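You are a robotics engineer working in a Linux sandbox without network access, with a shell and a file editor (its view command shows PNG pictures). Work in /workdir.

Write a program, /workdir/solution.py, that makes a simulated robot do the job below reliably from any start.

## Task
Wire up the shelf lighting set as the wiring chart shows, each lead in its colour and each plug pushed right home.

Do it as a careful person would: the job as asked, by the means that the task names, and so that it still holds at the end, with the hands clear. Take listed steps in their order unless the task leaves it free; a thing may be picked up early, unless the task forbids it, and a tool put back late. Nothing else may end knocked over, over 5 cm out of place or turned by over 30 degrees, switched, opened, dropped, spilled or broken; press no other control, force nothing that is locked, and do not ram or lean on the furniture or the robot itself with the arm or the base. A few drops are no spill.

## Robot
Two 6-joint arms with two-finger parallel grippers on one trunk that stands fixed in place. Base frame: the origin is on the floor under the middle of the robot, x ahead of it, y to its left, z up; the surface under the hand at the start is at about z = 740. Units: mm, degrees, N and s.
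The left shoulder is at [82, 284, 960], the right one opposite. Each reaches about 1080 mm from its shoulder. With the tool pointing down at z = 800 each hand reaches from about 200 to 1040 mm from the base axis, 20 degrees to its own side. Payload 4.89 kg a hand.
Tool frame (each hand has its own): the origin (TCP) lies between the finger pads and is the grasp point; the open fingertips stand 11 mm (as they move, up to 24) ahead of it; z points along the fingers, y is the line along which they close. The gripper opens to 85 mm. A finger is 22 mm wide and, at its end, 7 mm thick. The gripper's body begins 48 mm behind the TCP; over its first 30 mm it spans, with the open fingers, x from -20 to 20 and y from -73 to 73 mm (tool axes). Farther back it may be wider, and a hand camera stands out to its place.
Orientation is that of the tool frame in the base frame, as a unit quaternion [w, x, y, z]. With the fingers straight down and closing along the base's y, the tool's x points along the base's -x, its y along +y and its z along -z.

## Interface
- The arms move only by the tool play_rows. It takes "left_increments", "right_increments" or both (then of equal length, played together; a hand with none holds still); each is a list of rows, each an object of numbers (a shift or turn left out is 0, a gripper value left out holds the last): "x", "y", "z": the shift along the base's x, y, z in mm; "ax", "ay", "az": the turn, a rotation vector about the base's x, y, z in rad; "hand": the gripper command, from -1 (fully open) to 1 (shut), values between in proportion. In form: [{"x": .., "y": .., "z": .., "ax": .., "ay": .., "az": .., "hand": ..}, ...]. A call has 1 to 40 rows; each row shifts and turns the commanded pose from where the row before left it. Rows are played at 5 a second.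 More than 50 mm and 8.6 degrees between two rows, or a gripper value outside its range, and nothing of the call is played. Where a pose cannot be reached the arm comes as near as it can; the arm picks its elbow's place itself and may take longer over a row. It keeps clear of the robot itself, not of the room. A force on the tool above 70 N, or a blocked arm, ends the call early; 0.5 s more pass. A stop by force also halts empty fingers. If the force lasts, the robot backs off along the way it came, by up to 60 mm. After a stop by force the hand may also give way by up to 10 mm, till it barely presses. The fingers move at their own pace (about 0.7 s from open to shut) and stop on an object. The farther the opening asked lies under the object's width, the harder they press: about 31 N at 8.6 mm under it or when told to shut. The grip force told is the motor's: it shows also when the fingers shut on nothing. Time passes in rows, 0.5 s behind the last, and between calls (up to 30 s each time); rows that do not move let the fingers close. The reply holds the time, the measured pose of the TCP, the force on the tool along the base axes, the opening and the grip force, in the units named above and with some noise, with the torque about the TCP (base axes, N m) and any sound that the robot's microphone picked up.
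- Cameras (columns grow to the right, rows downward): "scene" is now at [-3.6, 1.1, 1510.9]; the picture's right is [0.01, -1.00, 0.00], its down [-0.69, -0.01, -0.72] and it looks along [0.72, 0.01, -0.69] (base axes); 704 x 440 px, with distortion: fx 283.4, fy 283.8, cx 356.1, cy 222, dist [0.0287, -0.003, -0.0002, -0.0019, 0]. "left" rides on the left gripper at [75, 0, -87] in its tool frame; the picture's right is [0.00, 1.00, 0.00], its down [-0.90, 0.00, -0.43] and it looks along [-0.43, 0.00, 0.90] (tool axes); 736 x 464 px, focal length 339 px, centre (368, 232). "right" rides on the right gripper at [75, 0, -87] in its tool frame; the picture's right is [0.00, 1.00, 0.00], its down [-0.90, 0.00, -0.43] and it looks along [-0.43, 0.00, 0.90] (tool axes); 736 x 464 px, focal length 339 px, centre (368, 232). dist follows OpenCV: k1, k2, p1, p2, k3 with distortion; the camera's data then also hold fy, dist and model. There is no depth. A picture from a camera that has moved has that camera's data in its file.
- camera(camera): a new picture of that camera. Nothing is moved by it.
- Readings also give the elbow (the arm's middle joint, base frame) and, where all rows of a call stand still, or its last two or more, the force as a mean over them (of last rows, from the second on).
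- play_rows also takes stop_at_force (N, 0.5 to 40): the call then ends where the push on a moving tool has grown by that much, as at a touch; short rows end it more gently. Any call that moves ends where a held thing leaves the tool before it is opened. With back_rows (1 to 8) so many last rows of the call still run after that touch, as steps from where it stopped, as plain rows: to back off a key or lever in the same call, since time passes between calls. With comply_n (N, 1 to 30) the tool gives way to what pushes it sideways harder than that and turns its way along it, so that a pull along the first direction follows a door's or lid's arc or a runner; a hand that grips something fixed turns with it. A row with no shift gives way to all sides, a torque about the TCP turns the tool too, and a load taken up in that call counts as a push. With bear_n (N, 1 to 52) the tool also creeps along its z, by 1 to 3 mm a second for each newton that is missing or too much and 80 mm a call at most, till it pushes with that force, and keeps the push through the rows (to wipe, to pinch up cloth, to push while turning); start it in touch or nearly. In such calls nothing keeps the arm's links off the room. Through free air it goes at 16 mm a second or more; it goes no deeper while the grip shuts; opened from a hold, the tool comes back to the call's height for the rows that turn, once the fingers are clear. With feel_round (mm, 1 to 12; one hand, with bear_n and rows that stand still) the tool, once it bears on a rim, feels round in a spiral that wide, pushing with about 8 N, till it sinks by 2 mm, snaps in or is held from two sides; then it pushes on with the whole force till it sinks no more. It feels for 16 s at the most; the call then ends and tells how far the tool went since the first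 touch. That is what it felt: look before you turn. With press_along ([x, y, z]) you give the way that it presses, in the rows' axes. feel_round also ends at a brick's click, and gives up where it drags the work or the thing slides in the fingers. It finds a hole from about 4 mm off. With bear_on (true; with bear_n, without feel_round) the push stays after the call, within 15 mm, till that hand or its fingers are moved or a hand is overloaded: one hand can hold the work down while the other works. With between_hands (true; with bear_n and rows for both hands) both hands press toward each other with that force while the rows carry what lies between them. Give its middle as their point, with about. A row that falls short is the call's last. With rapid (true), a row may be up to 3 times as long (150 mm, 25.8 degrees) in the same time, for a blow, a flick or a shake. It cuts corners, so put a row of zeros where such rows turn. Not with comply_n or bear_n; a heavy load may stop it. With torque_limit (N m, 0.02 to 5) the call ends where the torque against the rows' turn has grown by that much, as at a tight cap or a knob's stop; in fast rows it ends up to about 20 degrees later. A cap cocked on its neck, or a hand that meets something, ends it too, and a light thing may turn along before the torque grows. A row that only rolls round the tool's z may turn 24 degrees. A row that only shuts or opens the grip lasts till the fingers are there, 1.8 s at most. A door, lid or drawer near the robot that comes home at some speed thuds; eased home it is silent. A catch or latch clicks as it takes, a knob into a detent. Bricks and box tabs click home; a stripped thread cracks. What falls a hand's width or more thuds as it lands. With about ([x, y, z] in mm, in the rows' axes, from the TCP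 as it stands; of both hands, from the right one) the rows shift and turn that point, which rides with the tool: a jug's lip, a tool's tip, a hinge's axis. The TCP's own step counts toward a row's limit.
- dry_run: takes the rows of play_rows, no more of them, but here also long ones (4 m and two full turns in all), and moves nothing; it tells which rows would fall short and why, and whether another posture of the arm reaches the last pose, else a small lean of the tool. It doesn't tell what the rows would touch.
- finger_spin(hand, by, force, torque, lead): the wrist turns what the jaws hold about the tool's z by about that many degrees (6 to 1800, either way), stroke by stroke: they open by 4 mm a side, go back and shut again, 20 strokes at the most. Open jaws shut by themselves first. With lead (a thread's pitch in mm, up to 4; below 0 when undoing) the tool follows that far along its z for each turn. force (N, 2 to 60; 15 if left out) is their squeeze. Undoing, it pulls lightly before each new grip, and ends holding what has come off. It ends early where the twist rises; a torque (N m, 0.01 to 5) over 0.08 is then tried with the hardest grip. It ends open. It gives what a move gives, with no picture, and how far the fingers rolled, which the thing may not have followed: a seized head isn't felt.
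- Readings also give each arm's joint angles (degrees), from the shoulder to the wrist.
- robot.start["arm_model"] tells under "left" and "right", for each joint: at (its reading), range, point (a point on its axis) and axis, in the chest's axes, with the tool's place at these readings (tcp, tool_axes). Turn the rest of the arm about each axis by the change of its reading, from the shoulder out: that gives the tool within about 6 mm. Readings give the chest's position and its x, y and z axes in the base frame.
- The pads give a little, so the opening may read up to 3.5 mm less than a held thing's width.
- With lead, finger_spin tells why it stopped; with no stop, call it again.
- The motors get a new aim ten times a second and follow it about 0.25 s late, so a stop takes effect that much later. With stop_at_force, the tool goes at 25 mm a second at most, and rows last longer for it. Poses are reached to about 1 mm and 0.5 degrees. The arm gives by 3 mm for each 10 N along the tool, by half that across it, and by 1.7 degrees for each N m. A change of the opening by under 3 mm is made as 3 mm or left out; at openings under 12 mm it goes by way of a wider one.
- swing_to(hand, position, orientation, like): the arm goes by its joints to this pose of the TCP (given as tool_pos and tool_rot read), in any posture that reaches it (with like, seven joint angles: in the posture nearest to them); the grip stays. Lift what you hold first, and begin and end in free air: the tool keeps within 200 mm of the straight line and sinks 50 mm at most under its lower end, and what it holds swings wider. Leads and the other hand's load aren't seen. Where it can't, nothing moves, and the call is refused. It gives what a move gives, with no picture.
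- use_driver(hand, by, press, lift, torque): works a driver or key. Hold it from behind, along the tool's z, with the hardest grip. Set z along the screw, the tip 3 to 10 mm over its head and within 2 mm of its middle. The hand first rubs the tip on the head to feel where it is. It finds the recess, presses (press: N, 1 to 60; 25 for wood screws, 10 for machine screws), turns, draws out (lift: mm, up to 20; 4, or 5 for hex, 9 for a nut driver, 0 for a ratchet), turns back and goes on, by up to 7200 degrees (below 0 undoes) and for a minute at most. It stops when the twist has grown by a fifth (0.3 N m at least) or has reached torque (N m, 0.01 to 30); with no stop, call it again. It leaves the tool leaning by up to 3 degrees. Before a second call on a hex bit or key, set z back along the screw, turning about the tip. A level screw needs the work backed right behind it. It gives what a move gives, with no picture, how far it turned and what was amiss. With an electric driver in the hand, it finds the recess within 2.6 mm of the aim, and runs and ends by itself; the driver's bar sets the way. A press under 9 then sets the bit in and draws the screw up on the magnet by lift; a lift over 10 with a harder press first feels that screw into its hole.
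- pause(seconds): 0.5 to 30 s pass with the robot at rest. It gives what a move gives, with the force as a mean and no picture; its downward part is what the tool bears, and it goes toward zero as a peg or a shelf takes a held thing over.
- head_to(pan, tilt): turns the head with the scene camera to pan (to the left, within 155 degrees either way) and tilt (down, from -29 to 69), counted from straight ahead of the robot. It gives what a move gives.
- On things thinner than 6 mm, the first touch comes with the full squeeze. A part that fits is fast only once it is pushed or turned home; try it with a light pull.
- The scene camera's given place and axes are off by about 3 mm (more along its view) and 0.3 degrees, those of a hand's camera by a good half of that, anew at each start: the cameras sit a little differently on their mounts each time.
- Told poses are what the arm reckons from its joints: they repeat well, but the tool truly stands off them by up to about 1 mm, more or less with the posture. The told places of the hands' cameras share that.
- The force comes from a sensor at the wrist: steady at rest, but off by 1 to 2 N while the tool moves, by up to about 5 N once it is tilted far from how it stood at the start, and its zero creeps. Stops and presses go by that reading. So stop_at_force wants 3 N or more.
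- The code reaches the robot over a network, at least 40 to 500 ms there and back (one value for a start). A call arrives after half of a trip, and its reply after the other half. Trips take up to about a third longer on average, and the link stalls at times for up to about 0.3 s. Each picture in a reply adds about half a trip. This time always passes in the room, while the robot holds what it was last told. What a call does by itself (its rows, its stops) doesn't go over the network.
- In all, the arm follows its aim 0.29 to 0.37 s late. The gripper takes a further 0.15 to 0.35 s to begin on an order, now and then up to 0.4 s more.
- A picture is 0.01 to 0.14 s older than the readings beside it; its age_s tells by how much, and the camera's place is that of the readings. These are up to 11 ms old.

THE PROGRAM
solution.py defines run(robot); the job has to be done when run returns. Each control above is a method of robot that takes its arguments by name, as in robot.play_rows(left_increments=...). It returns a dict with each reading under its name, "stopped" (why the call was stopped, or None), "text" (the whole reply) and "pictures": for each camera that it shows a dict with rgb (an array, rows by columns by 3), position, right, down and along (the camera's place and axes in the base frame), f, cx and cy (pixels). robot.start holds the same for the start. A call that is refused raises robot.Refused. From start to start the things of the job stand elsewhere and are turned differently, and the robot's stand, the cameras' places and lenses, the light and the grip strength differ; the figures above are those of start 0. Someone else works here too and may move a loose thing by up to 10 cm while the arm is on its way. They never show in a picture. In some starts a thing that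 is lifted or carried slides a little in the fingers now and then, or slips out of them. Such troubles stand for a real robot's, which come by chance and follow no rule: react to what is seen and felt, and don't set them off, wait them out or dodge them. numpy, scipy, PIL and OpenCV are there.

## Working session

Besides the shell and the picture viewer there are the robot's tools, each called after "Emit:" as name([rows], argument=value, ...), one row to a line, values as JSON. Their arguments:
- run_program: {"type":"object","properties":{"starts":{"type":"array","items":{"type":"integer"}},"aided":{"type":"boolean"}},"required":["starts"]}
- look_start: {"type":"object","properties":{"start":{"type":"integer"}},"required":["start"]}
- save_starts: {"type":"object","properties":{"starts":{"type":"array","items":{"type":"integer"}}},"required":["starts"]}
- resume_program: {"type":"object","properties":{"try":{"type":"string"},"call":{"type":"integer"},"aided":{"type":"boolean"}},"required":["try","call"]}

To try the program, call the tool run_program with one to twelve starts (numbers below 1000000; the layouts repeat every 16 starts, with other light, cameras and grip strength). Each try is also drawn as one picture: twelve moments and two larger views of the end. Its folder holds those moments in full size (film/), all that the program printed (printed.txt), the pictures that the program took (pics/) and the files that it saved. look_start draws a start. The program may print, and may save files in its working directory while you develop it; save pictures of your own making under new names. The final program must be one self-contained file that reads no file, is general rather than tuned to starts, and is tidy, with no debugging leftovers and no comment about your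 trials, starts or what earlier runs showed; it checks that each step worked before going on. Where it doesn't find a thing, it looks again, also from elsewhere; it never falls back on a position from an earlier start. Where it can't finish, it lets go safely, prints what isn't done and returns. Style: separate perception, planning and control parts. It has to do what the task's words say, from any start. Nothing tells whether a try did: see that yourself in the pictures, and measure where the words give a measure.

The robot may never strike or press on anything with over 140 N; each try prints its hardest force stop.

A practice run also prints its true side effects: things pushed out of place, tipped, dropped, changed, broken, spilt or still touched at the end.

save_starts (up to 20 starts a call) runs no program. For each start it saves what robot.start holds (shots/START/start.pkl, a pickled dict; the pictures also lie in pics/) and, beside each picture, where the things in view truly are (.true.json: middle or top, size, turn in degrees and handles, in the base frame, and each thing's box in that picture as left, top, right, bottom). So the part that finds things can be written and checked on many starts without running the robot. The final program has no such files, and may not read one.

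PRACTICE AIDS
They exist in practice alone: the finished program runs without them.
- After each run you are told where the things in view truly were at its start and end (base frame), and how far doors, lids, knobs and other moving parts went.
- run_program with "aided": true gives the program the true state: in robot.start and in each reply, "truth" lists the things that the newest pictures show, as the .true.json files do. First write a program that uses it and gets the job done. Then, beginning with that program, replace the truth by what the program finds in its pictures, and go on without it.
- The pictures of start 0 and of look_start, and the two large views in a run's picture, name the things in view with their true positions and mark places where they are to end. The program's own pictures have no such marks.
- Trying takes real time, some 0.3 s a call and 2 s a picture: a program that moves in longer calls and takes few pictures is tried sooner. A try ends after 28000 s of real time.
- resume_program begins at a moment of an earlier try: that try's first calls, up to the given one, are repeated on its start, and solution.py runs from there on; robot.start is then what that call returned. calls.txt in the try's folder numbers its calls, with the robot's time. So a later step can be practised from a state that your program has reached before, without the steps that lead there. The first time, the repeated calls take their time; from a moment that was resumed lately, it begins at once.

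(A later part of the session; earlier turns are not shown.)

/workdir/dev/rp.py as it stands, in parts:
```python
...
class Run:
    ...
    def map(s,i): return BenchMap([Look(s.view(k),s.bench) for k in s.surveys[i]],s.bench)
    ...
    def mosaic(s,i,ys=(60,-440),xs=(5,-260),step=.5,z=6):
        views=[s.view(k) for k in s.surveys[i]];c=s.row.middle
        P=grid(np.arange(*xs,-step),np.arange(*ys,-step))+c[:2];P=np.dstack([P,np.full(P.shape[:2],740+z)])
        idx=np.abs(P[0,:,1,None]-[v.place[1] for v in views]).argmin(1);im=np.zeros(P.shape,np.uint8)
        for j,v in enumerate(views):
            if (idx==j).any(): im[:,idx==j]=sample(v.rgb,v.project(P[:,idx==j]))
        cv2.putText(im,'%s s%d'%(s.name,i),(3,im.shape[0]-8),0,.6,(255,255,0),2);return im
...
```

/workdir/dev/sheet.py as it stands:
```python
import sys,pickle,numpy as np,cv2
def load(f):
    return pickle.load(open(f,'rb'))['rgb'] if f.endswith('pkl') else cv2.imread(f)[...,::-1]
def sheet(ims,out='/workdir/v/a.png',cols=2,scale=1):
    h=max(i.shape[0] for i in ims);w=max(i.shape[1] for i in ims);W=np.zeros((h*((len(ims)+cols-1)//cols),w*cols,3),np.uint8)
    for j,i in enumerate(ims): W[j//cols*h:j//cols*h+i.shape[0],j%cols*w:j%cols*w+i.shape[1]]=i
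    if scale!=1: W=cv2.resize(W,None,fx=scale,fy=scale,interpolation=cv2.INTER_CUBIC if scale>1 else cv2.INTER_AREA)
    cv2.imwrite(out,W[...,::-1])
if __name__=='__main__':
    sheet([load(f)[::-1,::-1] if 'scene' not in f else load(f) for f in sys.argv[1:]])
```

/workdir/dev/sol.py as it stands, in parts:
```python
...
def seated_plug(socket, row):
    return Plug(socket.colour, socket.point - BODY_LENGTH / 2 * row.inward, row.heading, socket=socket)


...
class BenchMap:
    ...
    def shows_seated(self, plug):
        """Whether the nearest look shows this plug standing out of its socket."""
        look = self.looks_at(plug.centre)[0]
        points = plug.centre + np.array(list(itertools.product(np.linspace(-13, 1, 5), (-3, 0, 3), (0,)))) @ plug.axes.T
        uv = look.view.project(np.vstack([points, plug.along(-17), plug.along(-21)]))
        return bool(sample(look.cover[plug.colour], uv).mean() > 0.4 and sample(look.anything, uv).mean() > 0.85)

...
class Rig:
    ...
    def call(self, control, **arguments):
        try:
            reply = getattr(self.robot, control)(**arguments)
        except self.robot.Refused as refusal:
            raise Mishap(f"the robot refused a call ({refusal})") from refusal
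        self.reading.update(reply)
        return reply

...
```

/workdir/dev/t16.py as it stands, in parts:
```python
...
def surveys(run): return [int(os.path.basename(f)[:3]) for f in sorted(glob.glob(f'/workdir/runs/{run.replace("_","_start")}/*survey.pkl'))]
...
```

```bash
cd /workdir; sed -n 1900,2230p solution.py; cat dev/rp.py
```

```text
        """Runs the commanded pose ahead by as much as adds this force to the push on a blocked plug.
        Gives that step and whether a snap was heard."""
        step = max(force / self.STIFFNESS, 0.8)
        reply = self.rig.play({hand: shift_rows(step * self.row.inward, 2.5) + [{}, {}]})
        return step, "snap" in str(reply.get("heard"))

    def push_home(self, hand, hold):
        """Pushes a plug straight ahead, each step only as far as the force allows. If it snaps home the
        hand eases off, and if not it comes back."""
        rig, inward = self.rig, self.row.inward
        rest, length = rig.force(hand), PIN_LENGTH[hold.colour]
        travel, depth, push, snapped = 0.0, 0.0, 0.0, False
        for _ in range(12):
            wanted = self.HARDEST_PUSH if depth > 1.3 and not snapped else self.HOME_PUSH
            if push > wanted - 2.5 or depth > length + (2 if snapped else 5):
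                break
            step, snap = self.push(hand, wanted - push)
            travel, snapped = travel + step, snapped or snap
            depth, push = -self.row.gap(hold.plug_at(rig.pose(hand)).tip), (rest - rig.force(hand)) @ inward
        self.ease_off(hand, max(push - 4, 0.1) / self.STIFFNESS if snapped else travel)
        return snapped

    def ease_off(self, hand, distance):
        self.rig.play({hand: shift_rows(-distance * self.row.inward, 2.5) + [{}]})

    def socket_is_empty(self, socket):
        hand = hands_for(socket.point)[0]
        pose = Pose(socket.point - 55 * self.row.inward + 120 * UP, self.row.heading, 45)
        return (self.rig.reach(hand, pose, FULL_OPENING)
                and socket_in_view(self.rig.view(hand), socket.point, self.row) is not None)

    def press_again(self, hand, pose):
        """Grips a plug that stands in its socket and pushes it right home."""
        rig = self.rig
        above = pose.shifted(-32 * pose.axes[:, 2])
        rig.bring(hand, above, 20.0)
        rig.settle(hand, above)
        rest, push = rig.force(hand), 0.0
        if not rig.move(hand, pose, stride=4, stop_at_force=4)["stopped"]:
            rig.shut_on(hand, BODY_WIDTH)
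        start = rig.point(hand)
        for _ in range(8):
            if not self.holds_plug(hand) or push > self.HOME_PUSH or (rig.point(hand) - start) @ self.row.inward > 10:
                break
            self.push(hand, self.HOME_PUSH + 2.5 - push)
            push = (rest - rig.force(hand)) @ self.row.inward
        self.ease_off(hand, max(push - 4, 0.1) / self.STIFFNESS)
        self.let_go(hand)
        if push < self.HOME_PUSH - 5:
            raise Mishap("the fingers got no hold of it")

    def rake(self, hand, plug, pose):
        """Draws a plug away from the boxes under the fingertips."""
        rig = self.rig
        rig.bring(hand, pose.shifted(60 * UP), 8.0)
        if not rig.move(hand, pose.shifted(10 * UP), stride=10, stop_at_force=6)["stopped"]:
            rig.settle(hand, pose.shifted(10 * UP))
            rig.move(hand, pose.shifted(-7 * UP), stride=1.5, stop_at_force=4)
        on_top = rig.point(hand)[2] < pose.point[2] + 6
        stroke = 14.0 if pose.tilt >= 0 else 60 - self.row.gap(plug.centre)
        rows = [{"z": -2.6}, {}] + shift_rows(-stroke * self.row.inward, 2.0) if on_top else []
        rig.play({hand: rows + shift_rows(32 * UP, 8.0)})
        if not on_top:
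            raise Mishap("the fingers met something over the plug")

    def tow(self, colour, tow):
        """Pulls a plug into the open by its cord."""
        rig, hand = self.rig, tow.hand
        look = self.hover(hand, tow.pose, TOW_OPENING)
        offset = cord_offset(look, colour, tow.place, tow.pose.heading)
        if offset is None:
            raise Mishap("the cord doesn't lie free where it was seen")
        pose = tow.pose.shifted(offset * direction(tow.pose.heading + 90))
        rig.move(hand, pose.shifted(-28 * pose.axes[:, 2]), pose.shifted(4 * UP), stride=5, stop_at_force=5)
        rig.move(hand, pose.shifted(-3 * UP), stride=1.5, stop_at_force=3)
        rig.play({hand: [{"z": 0.8}, {"hand": 1.0}, {}]})
        if not 1.0 < rig.opening(hand) < 5.5:
            self.let_go(hand, TOW_OPENING)
            raise Mishap("the fingers didn't shut on the cord alone")
        way = (rig.pose(hand).shifted(12 * UP), pose.towards(tow.last, 0.25).shifted(30 * UP),
               pose.towards(tow.last, 0.8).shifted(30 * UP), tow.last.shifted(9 * UP))
        reply = rig.move(hand, *way, stride=3.5, stop_at_force=self.cord_pull - 1.5)
        self.let_go_among_cords(hand, TOW_OPENING)
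        if reply["stopped"]:
            raise Mishap("the cord was caught or slipped")


# ======================================================================================
# The job
# ======================================================================================

class Job:
    """Finds the set, then surveys the bench and takes the most promising step till all is wired."""
    MOST_STEPS = 80
    MOST_IDLE_SURVEYS = 4
    MOST_DOUBTFUL_SURVEYS = 9
    CREPT_OUT = 3.5

    def __init__(self, robot):
        self.rig = Rig(robot)
        self.bench = self.map = self.skills = self.pairs = None
        self.daring = 0
        self.doubtful = 0           # for how many surveys on end leads may have been mixed up
        self.seated = []
        self.leads = []
        self.wired = []             # the leads that are finished
        self.laid_out = []          # places where plugs in doubt were laid
        self.guessed = []           # sockets that took a plug which may belong to another lead
        self.tried = []             # (way, place of the plug) of the steps taken
        self.shunned = []           # places where cords were gripped
        self.counts = []            # how many plugs were seated before each step
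        self.crept = []             # plugs that were seen to stand off their sockets

    def find_sockets(self):
        rig = self.rig
        for shift in ((0, 0, 0), (0, 60, 0), (-25, -60, 10), (-50, 110, 20), (-50, -110, 20)):
            views = {hand: [] for hand in HANDS}
            for poses in socket_search_poses(shift):
                rig.travel(poses, FULL_OPENING)
                for hand in HANDS:
                    views[hand].append(rig.view(hand))
            for hand in HANDS:
                rig.calibrate(hand, views[hand])
            row = find_row(views["left"] + views["right"], BENCH_Z)
            if row is not None and name_sockets(row):
                return row
        raise Mishap("the set's sockets weren't all found")

    def find_chart(self, row):
        for pose in chart_poses(row):
            hand = hands_for(pose.point)[0]
            self.rig.reach(hand, pose, FULL_OPENING)
            chart = read_chart(self.rig.view(hand))
            if chart is not None:
                return chart
        raise Mishap("the wiring chart couldn't be read")

    def survey(self, aside=0.0):
        """Maps the bench, checks what is plugged in and finds the leads that aren't finished."""
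        views = []
        for poses in survey_poses(self.bench.row, aside):
            self.rig.travel(poses, FULL_OPENING)
            views += [self.rig.view(hand) for hand in HANDS]
        if self.bench.extent is None:
            self.bench.extent = BenchMap([Look(view, self.bench) for view in views], self.bench).bench_extent()
        self.map = BenchMap([Look(view, self.bench) for view in views], self.bench)
        self.check_seated()
        known, self.leads = self.leads + self.wired, []
        self.wired = [lead for lead in known if all(end in self.seated for end in lead.both_ends())]
        earlier = [lead for lead in known if lead not in self.wired]
        for colour in COLOURS:
            pairs = [pair for pair in self.unfinished() if pair[0].colour == colour]
            started = [plug for plug in self.seated if any(plug.socket in pair for pair in pairs)]
            if pairs:
                self.leads += find_leads(self.map, colour, len(pairs), started, self.seated, earlier)
        self.doubtful = self.doubtful + 1 if any(suspects_for(lead, self.leads) for lead in self.leads) else 0

    def check_seated(self):
        """Strikes off the plugs that have come out, and presses in those that are on their way out."""
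        standoffs = np.nan_to_num([self.map.standoff(plug) for plug in self.seated])
        usual = np.median(np.r_[standoffs, 1.0, 1.0])
        for plug, standoff in zip(list(self.seated), standoffs):
            if self.map.shows_seated(plug) and standoff < usual + self.CREPT_OUT or self.crept.count(plug) >= 3:
                continue
            if self.skills.socket_is_empty(plug.socket):
                print(f"The plug in {plug.socket.name} has come out.")
                self.seated.remove(plug)
            else:
                self.crept.append(plug)
                self.press_again(plug)

    def press_again(self, plug):
        """Pushes a seated plug right home, and tells whether that went smoothly."""
        plan = pressing_plan(self.rig.arms, plug)
        try:
            if plan is None:
                raise Mishap("it is out of reach")
            self.skills.press_again(*plan)
        except Mishap as mishap:
            print(f"Couldn't press the plug in {plug.socket.name} again: {mishap}.")
            return False
        return True

    def unfinished(self):
        taken = {plug.socket for plug in self.seated}
        return [pair for pair in self.pairs if not set(pair) <= taken]

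    def plug_in(self, task):
        """Picks a plug up and plugs it in. Where no hand can do both, it is laid nearer to its socket, and
        where it may belong to another lead, it is laid out."""
        arms, skills, bench = self.rig.arms, self.skills, self.bench
        if np.isinf(task.plug.doubt) or bench.margin(task.plug.centre) < 3:
            return False
        ways = (way for socket in (task.socket, None) for way in servings(arms, task.plug, socket, bench))
        serving = next(ways, None)
        close_up = serving and close_up_plan(arms, serving[0], task.plug, bench)
        if close_up is None:
            return False
        plug, things = skills.inspect(*close_up, task.plug)
        pick = pick_plan(arms, self.map, task, plug, things, self.seated, self.daring)
        if pick is None:
            raise Mishap("there is no room for the fingers")
        hand, hold = pick.grasp.hand, skills.pick(plug, pick.grasp)
        near = task.socket.point - 130 * bench.row.inward
        try:
            if pick.via is not None:
                skills.carry_over(hand, hold, pick.via.centre, pick.via.heading)
            if pick.direct:
                skills.plug_in(hand, hold, task.socket)
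                self.seated.append(seated_plug(task.socket, bench.row))
                task.lead.note_move(task.plug, self.seated[-1])
                if task.far_end.socket is not None and suspects_for(task.lead, self.leads):
                    self.guessed.append(task.socket)
        except CordCaught:
            near = plug.centre
            raise
        finally:
            if skills.holds_plug(hand):
                place = resting_place(arms, hand, self.map, task, near) or plug
                laid = skills.put_down(hand, hold, place)
                task.lead.note_move(task.plug, laid)
                if task.suspects:
                    self.laid_out.append(laid.centre)
        return True

    def rake(self, task):
        if np.isinf(task.plug.doubt) or self.bench.row.gap(task.plug.centre) > 52:
            return False
        plan = rake_plan(self.rig.arms, task.plug, self.seated, self.bench)
        if plan is not None:
            self.skills.rake(plan[0], task.plug, plan[1])
        return plan is not None

    def tow(self, task):
        plan = tow_plan(self.rig.arms, self.map, task, self.seated, self.shunned[-4:], self.daring)
        if plan is not None:
            self.shunned.append(plan.place)
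            self.skills.tow(task.lead.colour, plan)
        return plan is not None

    def take_step(self, idle):
        """Does the most promising thing, preferring what hasn't been tried where a plug now lies, and
        daring more the longer no plug has gone in. Tells whether there was anything to do."""
        self.counts.append(len(self.seated))
        stalled = len(self.counts) - 1 - int(np.argmax(self.counts))
        guessing = self.doubtful > self.MOST_DOUBTFUL_SURVEYS or idle > 2
        steps = []
        for task in open_tasks(self.map, self.leads, self.pairs, self.seated, guessing):
            tries = [name for name, place in self.tried if np.linalg.norm(place - task.plug.centre) < 5]
            layings = [place for place in self.laid_out if np.linalg.norm(place - task.plug.centre) < 60]
            rank = task.rank + 250 * len(layings) * bool(task.suspects)
            for way, effort in ((self.plug_in, 0), (self.rake, 10), (self.tow, 160)):
                steps.append((rank + effort + 330 * tries.count(way.__name__), way, task, len(tries)))
        for _, way, task, tries in sorted(steps, key=lambda step: step[0]):
            self.daring = min(idle + max(tries // 2, stalled // 3), 3)
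            self.skills.dare(self.daring)
            try:
                if not way(task):
                    continue
            except Mishap as mishap:
                print(f"Trying anew with the {task.plug.colour} plug for {task.socket.name}: {mishap}.")
            self.tried.append((way.__name__, task.plug.centre))
            return True
        return False

    def wire(self):
        """Takes steps till every plug is in, and tells whether it came to that."""
        idle = 0
        while len(self.tried) < self.MOST_STEPS and idle <= self.MOST_IDLE_SURVEYS:
            self.survey(30.0 * idle * (-1) ** idle)
            if not self.unfinished():
                return True
            idle = 0 if self.take_step(idle) else idle + 1
        return False

    def press_all_home(self):
        """Pushes every plug once more, since a tug on its cord draws a plug out too little to be seen.
        Where the fingers have met a cord on the way, the other plugs are gone over again."""
        plugs = sorted(self.seated, key=lambda plug: plug.centre[1])
        smooth = [plug for plug in plugs if self.press_again(plug)]
        if len(smooth) < len(plugs):
            for plug in [plug for plug in plugs if plug not in smooth] + smooth:
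                self.press_again(plug)

    def work(self):
        while True:
            complete = self.wire()
            self.press_all_home()
            self.survey()
            if not (complete and self.unfinished()):
                return

    def clear_hands(self):
        for hand in HANDS:
            if self.skills is not None and self.skills.holds_plug(hand):
                self.skills.set_down(hand, self.rig.pose(hand).at_height(BENCH_Z + TIP_SHUT))
        self.rig.travel({hand: parking(hand) for hand in HANDS})

    def report(self):
        if self.pairs is None:
            print("Not done: nothing is wired.")
            return
        for inner, outer in self.pairs:
            state = "Perhaps mixed up" if inner in self.guessed or outer in self.guessed else "Done"
            state = "Not done" if (inner, outer) in self.unfinished() else state
            print(f"{state}: {inner.colour} lead from {inner.name} to {outer.name}.")

    def run(self):
        try:
            row = self.find_sockets()
            self.bench = Bench(BENCH_Z, row)
            self.skills = Skills(self.rig, self.bench)
            self.pairs = wiring(row, self.find_chart(row))
            self.work()
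        except Exception as trouble:
            print(f"Giving up: {trouble}.")
        self.clear_hands()
        self.report()


def run(robot):
    Job(robot).run()
"""replay a released run from its saved pictures"""
import sol,numpy as np,json,glob,os,cv2,sys,pickle,viz
from sol import *
from sheet import sheet
np.set_printoptions(precision=1,suppress=True,linewidth=200)
AX=np.array([[0,1,0],[-.9026,0,-.4305],[-.4305,0,.9026]]).T
class Run:
    def __init__(s,run):
        s.dir=f'/workdir/runs/{run.replace("_","_start")}/pics/';s.name=run;s.mount={h:CAMERA_MOUNT for h in HANDS}
        s.pics=[]
        for f in sorted(glob.glob(s.dir+'*.json'),key=lambda f:int(os.path.basename(f).split('_')[0])):
            b=os.path.basename(f)[:-5]
            if 'true' in b or 'scene' in b or b.startswith('000'): continue
            s.pics.append((int(b.split('_')[0]),b.split('_')[1],json.load(open(f)),f[:-4]+'png'))
        first=[s.view(k) for k in range(8)]
        for h in HANDS:
            vs=[v for v,p in zip(first,s.pics) if p[1]==h];s.mount[h]=true_mount(vs)
        s.row=find_row([s.view(k) for k in range(8)],BENCH_Z);name_sockets(s.row);s.bench=Bench(BENCH_Z,s.row)
        s.pairs=wiring(s.row,list('CADB'))
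        sv=[k for k,p in enumerate(s.pics) if abs(p[2]['position'][2]-1020)<8 and abs(p[2]['along'][2]+.972)<.01]
        s.surveys=[sv[i:i+8] for i in range(0,len(sv)-7,8)]
        s.bench.extent=s.map(0).bench_extent()
    def view(s,k,opening=85.):
        n,h,d,f=s.pics[k];d=dict(d,rgb=cv2.imread(f)[...,::-1]);A=np.array([d['right'],d['down'],d['along']]).T;R=A@AX.T
        return View(d,np.array(d['position'])-R@CAMERA_MOUNT,R,opening,s.mount[h],AX)
    def map(s,i): return BenchMap([Look(s.view(k),s.bench) for k in s.surveys[i]],s.bench)
    def call(s,i): return s.pics[s.surveys[i][-1]][0]
    def mosaic(s,i,ys=(60,-440),xs=(5,-260),step=.5,z=6):
        views=[s.view(k) for k in s.surveys[i]];c=s.row.middle
        P=grid(np.arange(*xs,-step),np.arange(*ys,-step))+c[:2];P=np.dstack([P,np.full(P.shape[:2],740+z)])
        idx=np.abs(P[0,:,1,None]-[v.place[1] for v in views]).argmin(1);im=np.zeros(P.shape,np.uint8)
        for j,v in enumerate(views):
            if (idx==j).any(): im[:,idx==j]=sample(v.rgb,v.project(P[:,idx==j]))
        cv2.putText(im,'%s s%d'%(s.name,i),(3,im.shape[0]-8),0,.6,(255,255,0),2);return im
if __name__=='__main__':
    ims=[]
    for a in sys.argv[2:]:
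        run,_,sel=a.partition(':');r=Run(run)
        ims+=[r.mosaic(int(i),step=float(sys.argv[1]),ys=(100,-440),xs=(5,-245)) for i in (sel or '-1').split(',')]
    sheet(ims,cols=2 if len(ims)>1 else 1)
```

```bash
cd /workdir/dev; cat ../runs/027_start213/printed.txt; cat t38.py; cat sol.py | head -20; python - <<'E'
from rp import *
r=Run('027_213')
print([(i,r.call(i)) for i in range(len(r.surveys))])
E
```

```text
Trying anew with the white plug for channel 1: the plug has slid in the fingers.
Trying anew with the blue plug for DIM: there is no room for the fingers.
Trying anew with the blue plug for DIM: the cord was caught or slipped.
Trying anew with the blue plug for DIM: the fingers didn't shut on the plug alone.
The plug in channel 4 has come out.
Trying anew with the blue plug for DIM: there is no room for the fingers.
Trying anew with the white plug for channel 4: the plug isn't where it was seen.
Trying anew with the blue plug for DIM: the cord was caught or slipped.
Trying anew with the blue plug for DIM: the cord is caught.
The plug in channel 1 has come out.
Trying anew with the yellow plug for SENSE: the fingers didn't shut on the plug alone.
Done: white lead from channel 1 to LIGHT C.
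Done: white lead from channel 2 to LIGHT A.
Done: white lead from channel 3 to LIGHT D.
Done: white lead from channel 4 to LIGHT B.
Done: red lead from POWER to DRIVER.
Done: yellow lead from SENSE to SENSOR.
Done: blue lead from DIM to DIMMER.
from rp import *
r=Run(sys.argv[1]);print(len(r.surveys))
sheet([r.mosaic(int(i),step=.7,ys=(420,-240),xs=(5,-285)) for i in sys.argv[2].split(',')],cols=2)
"""Wires up the shelf lighting set as its wiring chart shows.

Parts: geometry, perception (pictures -> sockets, chart, plugs, leads), planning (what to do
next, with which hand and grip), control (guarded motions and skills) and the job itself.
Lengths are in mm and angles in degrees, in the base frame, unless a name says otherwise.
"""
import itertools
import math
from dataclasses import dataclass, replace

import cv2
import numpy as np
from scipy import ndimage
from scipy.optimize import linear_sum_assignment
from scipy.spatial.transform import Rotation

cv2.setNumThreads(1)

HANDS = ("left", "right")
COLOURS = ("red", "yellow", "blue", "white")
[(0, 32), (1, 53), (2, 105), (3, 151), (4, 193), (5, 237), (6, 278), (7, 317), (8, 362), (9, 400), (10, 440), (11, 461), (12, 504), (13, 524), (14, 549), (15, 576), (16, 597), (17, 617), (18, 642), (19, 684), (20, 724), (21, 758), (22, 805), (23, 848), (24, 888), (25, 918), (26, 960), (27, 1000), (28, 1041), (29, 1201)]
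```

```bash
cd /workdir/dev; python - <<'E'
from rp import *
r=Run('027_213')
sheet([r.mosaic(int(i),step=.85,ys=(330,-420),xs=(5,-270)) for i in (0,9,10,11,12,13,14,15)],cols=2)
E
cp ../v/a.png ../v/b.png; python - <<'E'
from rp import *
r=Run('027_213')
sheet([r.mosaic(int(i),step=.6,ys=(130,-400),xs=(5,-220)) for i in (16,17,18,19,20,21,22,23)],cols=2)
E
```

```text
(no output)
```

View /workdir/v/b.png

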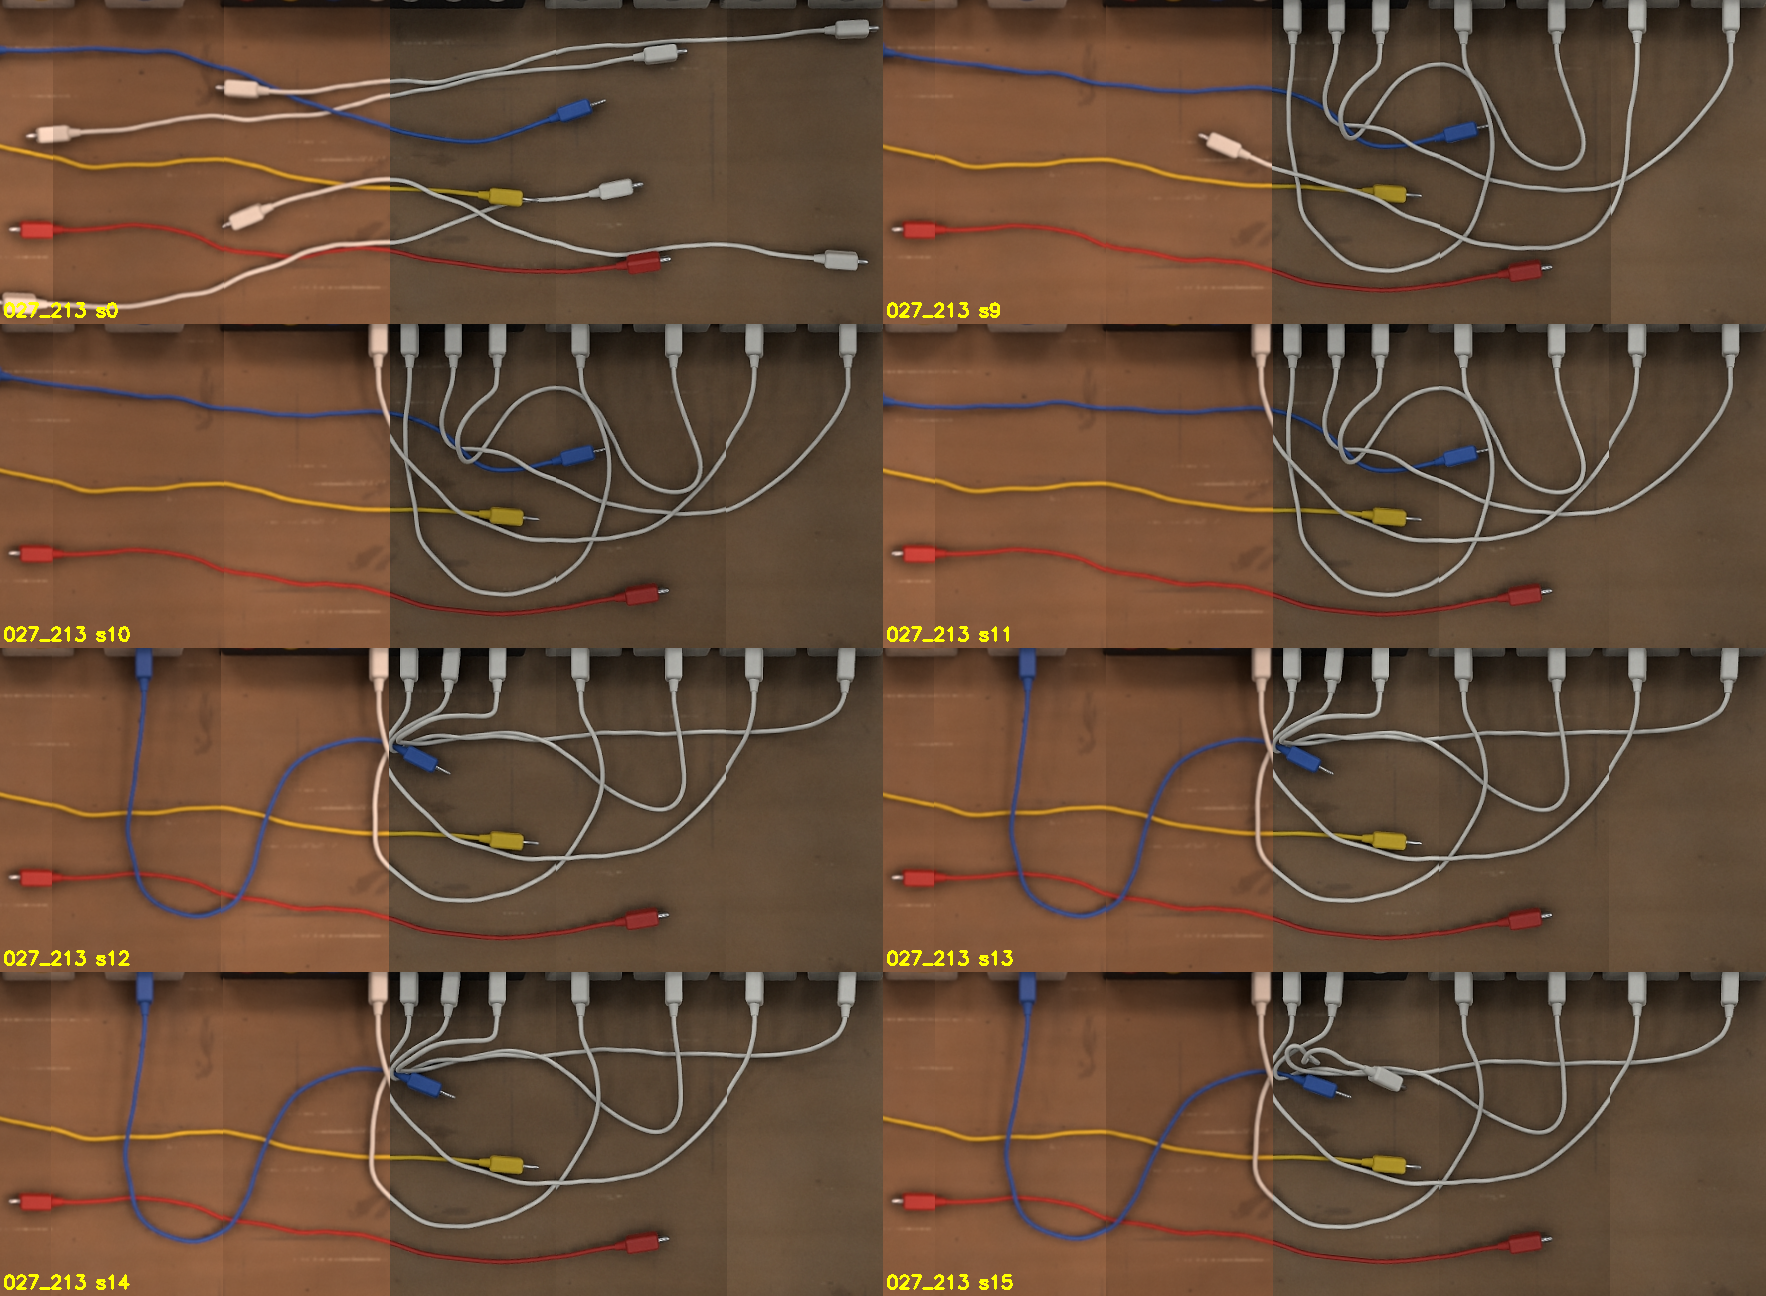

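View /workdir/v/a.png

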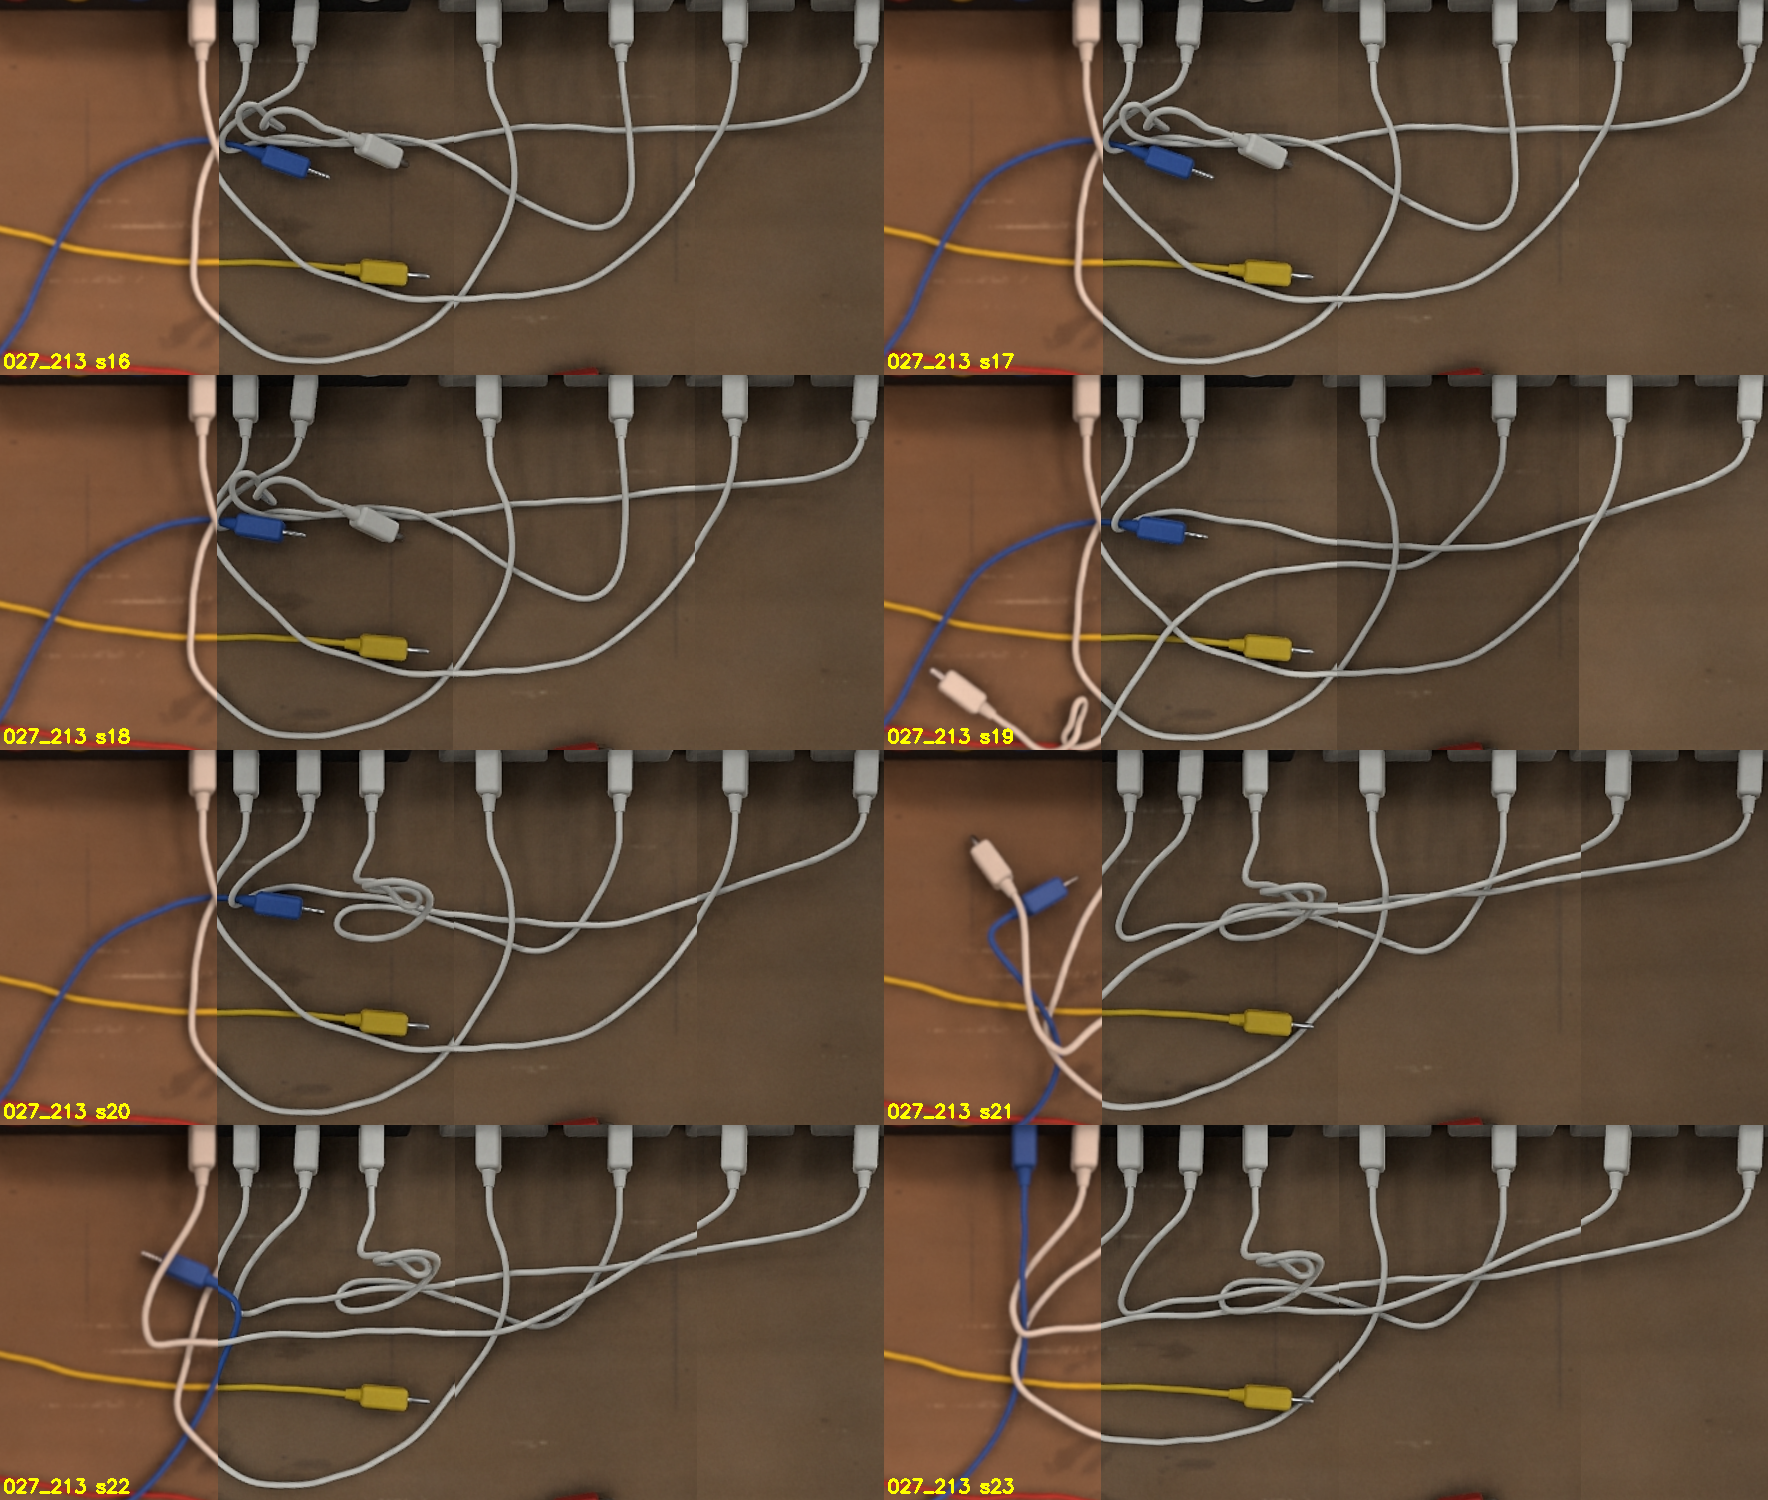

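```bash
cd /workdir/dev; ls ../runs/027_start213/pics | grep png | sed -n '1,8p'; python - <<'E'
from rp import *
r=Run('027_213')
L=[l.split() for l in open('/workdir/runs/027_start213/calls.txt')]
for i in (14,24):
    a,b=r.call(i),r.call(i+1)
    print(i,a,b)
    print([(p[0],p[1][0],np.round(p[2]['position']).tolist()) for p in r.pics if a<=p[0]<=b-10])
    print(' | '.join('%s %s %.1f'%(l[0],l[3][:3],float(l[1])-float(L[int(l[0])-2][1])) for l in L[a-2:b-8]))
E
```

```text
000_left.png
000_right.png
000_scene.png
002_left.png
003_right.png
006_left.png
007_right.png
009_left.png
14 549 576
[(549, 'r', [780.0, -566.0, 1020.0]), (552, 'r', [884.0, -113.0, 931.0]), (554, 'r', [738.0, -46.0, 930.0]), (556, 'r', [858.0, 37.0, 930.0]), (558, 'r', [842.0, -0.0, 875.0]), (565, 'l', [780.0, 442.0, 1020.0]), (566, 'r', [780.0, -133.0, 1021.0])]
548 pla 1.6 | 549 cam 0.1 | 550 pla 1.7 | 551 cam 0.1 | 552 pla 4.2 | 553 cam 0.2 | 554 cam 0.2 | 555 pla 2.5 | 556 cam 0.1 | 557 cam 0.3 | 558 pla 1.8 | 559 cam 0.1 | 560 cam 0.2 | 561 pla 1.7 | 562 cam 0.1 | 563 cam 0.2 | 564 pla 5.3 | 565 pla 4.6 | 566 pla 1.2 | 567 pla 1.1 | 568 pla 1.2
24 888 918
[(888, 'r', [780.0, -567.0, 1020.0]), (891, 'l', [820.0, 33.0, 929.0]), (893, 'l', [660.0, 34.0, 931.0]), (895, 'l', [741.0, 158.0, 931.0]), (900, 'l', [742.0, 135.0, 870.0]), (908, 'l', [782.0, 442.0, 1020.0])]
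887 cam 0.1 | 888 cam 0.2 | 889 pla 1.6 | 890 cam 0.2 | 891 cam 0.2 | 892 pla 2.5 | 893 cam 0.1 | 894 cam 0.2 | 895 pla 2.5 | 896 cam 0.1 | 897 cam 0.2 | 898 pla 4.2 | 899 pla 2.2 | 900 cam 0.1 | 901 pla 1.7 | 902 cam 0.1 | 903 pla 1.7 | 904 cam 0.1 | 905 pla 2.7 | 906 pla 1.1 | 907 cam 0.2 | 908 pla 2.6 | 909 pla 1.6 | 910 pla 1.3
```

```bash
cd /workdir/dev; cat > t40.py <<'E'
from rp import *
r=Run(sys.argv[1])
L=[l.split() for l in open(r.dir+'../calls.txt')]
cams=[int(l[0]) for l in L if l[3]=='camera']
print(len(cams),len(r.pics))
for i in map(int,sys.argv[2].split(',')):
    a,b=cams[r.surveys[i][-1]],cams[r.surveys[i+1][0]]
    print(i,a,b,[(k,cams[k]) for k in range(r.surveys[i][-1]+1,r.surveys[i+1][0])])
    print(' | '.join('%s %s %.1f'%(l[0],l[3][:3],float(l[1])-float(L[int(l[0])-2][1])) for l in L[a:b]))
E
python t40.py 027_213 14,24
```

```text
361 361
14 497 513 [(183, 500), (184, 502), (185, 504), (186, 506)]
498 pla 5.3 | 499 pla 3.7 | 500 cam 0.1 | 501 pla 2.6 | 502 cam 0.1 | 503 pla 1.6 | 504 cam 0.2 | 505 pla 2.6 | 506 cam 0.2 | 507 pla 2.6 | 508 pla 1.8 | 509 pla 1.8 | 510 pla 2.0 | 511 pla 1.7 | 512 pla 3.5 | 513 cam 0.2
24 827 846 [(302, 830), (303, 832), (304, 834), (305, 839)]
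828 pla 5.2 | 829 pla 5.8 | 830 cam 0.1 | 831 pla 1.7 | 832 cam 0.1 | 833 pla 1.8 | 834 cam 0.2 | 835 pla 2.1 | 836 pla 1.1 | 837 pla 1.2 | 838 pla 1.2 | 839 cam 0.1 | 840 pla 2.7 | 841 pla 1.1 | 842 pla 1.1 | 843 pla 1.3 | 844 pla 1.8 | 845 pla 6.0 | 846 cam 0.1
```

```bash
cd /workdir/dev; cat > t41.py <<'E'
from rp import *
ims=[]
for name in sys.argv[1:]:
    r=Run(name);whites=[seated_plug(s,r.row) for s in r.row.sockets if s.colour=='white']
    for i in range(8,len(r.surveys)):
        m=r.map(i)
        if all(m.shows_seated(p) for p in whites): break
    print(name,i,len(r.surveys))
    ims+=[r.mosaic(j,step=1.15,ys=(230,-300),xs=(5,-280)) for j in (0,i)]
sheet(ims,cols=4)
E
python t41.py 026_200 026_201 026_202 026_203 026_204 026_205 026_206 026_207; cp ../v/a.png ../v/b.png; python t41.py 027_208 027_209 027_210 027_211 027_212 027_213 027_214 027_215
```

```text
026_200 9 32
026_201 11 19
026_202 8 16
026_203 16 20
026_204 9 19
026_205 10 19
026_206 9 17
026_207 10 18
027_208 12 20
027_209 10 19
027_210 8 20
027_211 10 18
027_212 15 24
027_213 10 30
027_214 9 17
027_215 8 17
```

View /workdir/v/b.png

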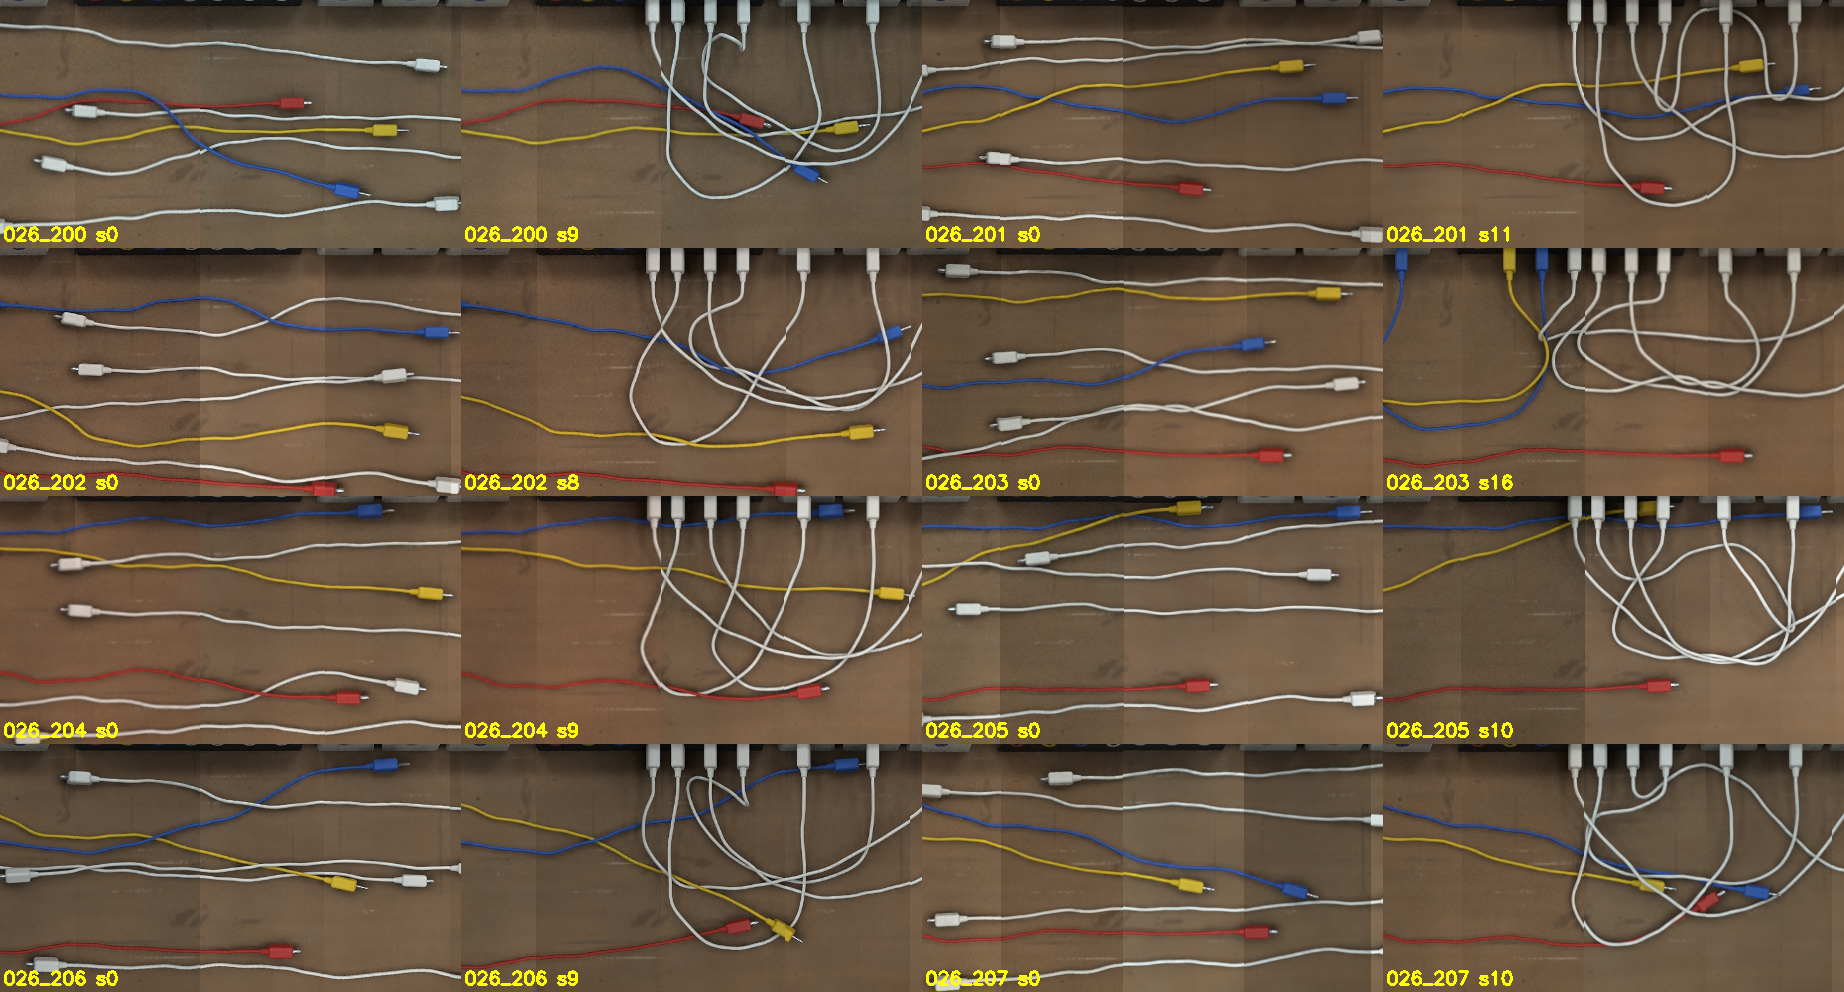

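View /workdir/v/a.png

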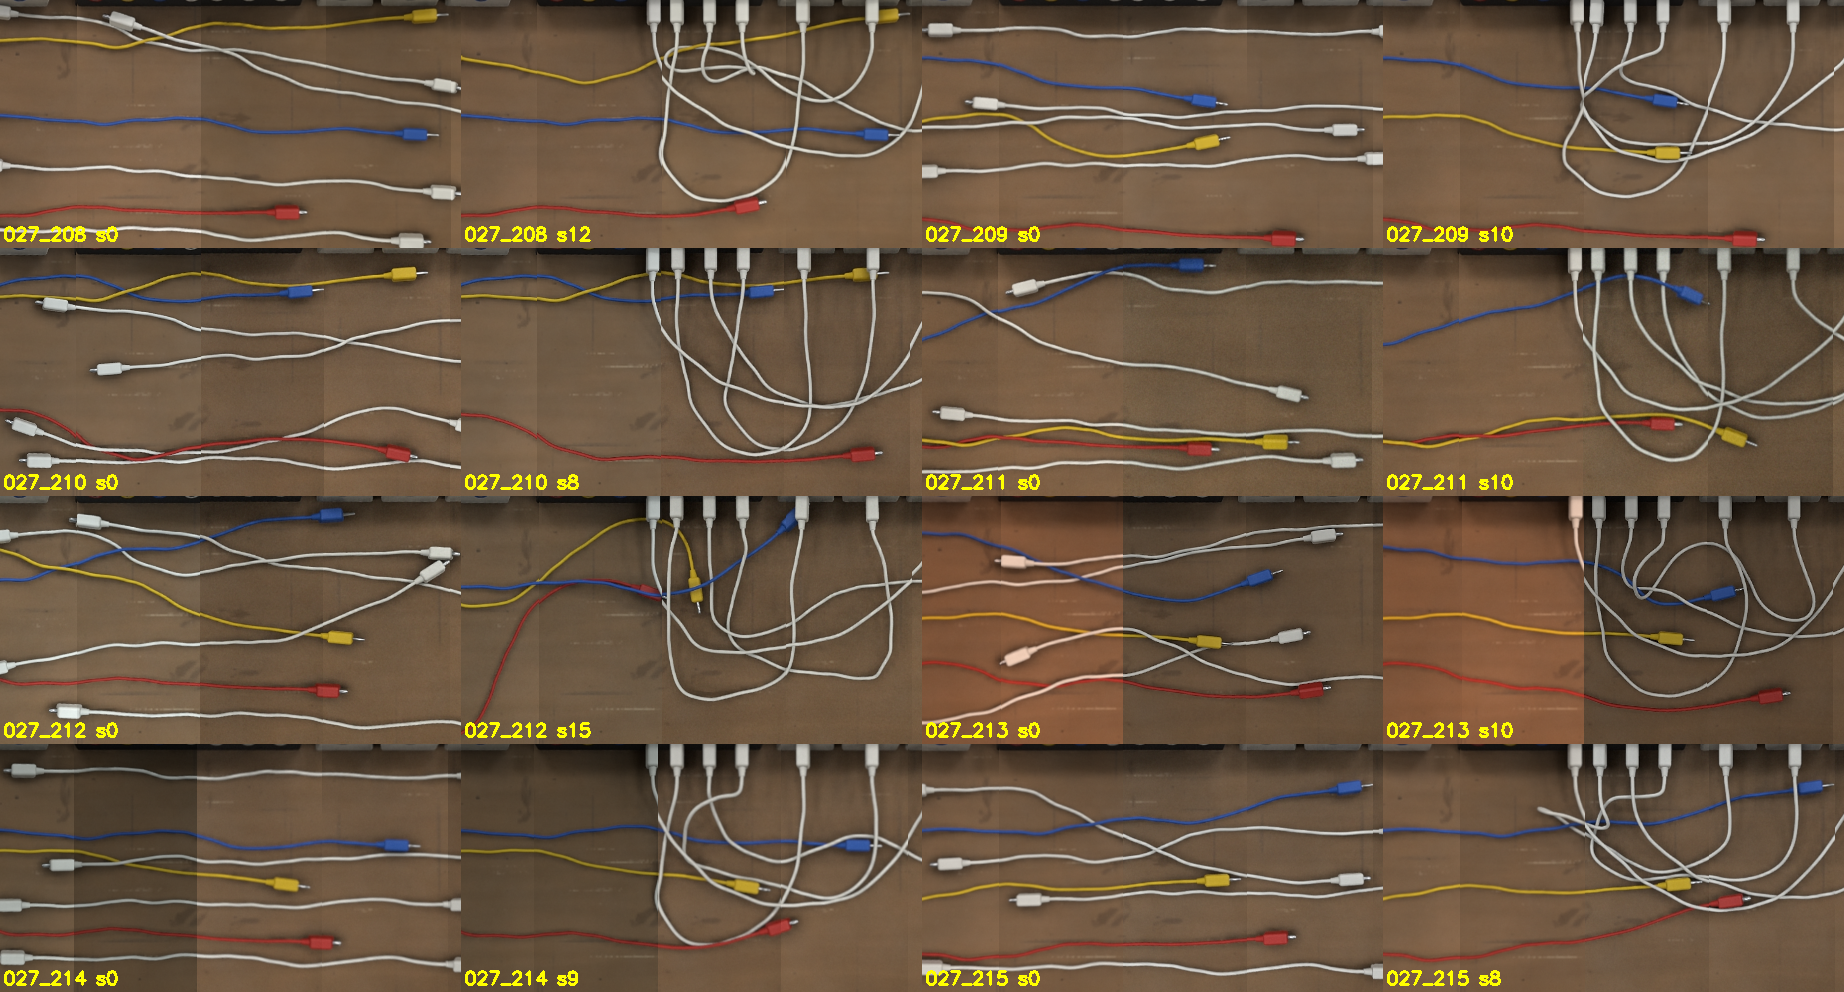

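```bash
cd /workdir; cat > solution.py <<'E'
def run(robot):
    print(robot.start.get("stopped"));print(robot.start.get("text","")[:900])
    r=robot.camera(camera="right");r=robot.camera(camera="scene")
E
```

```text
(no output)
```

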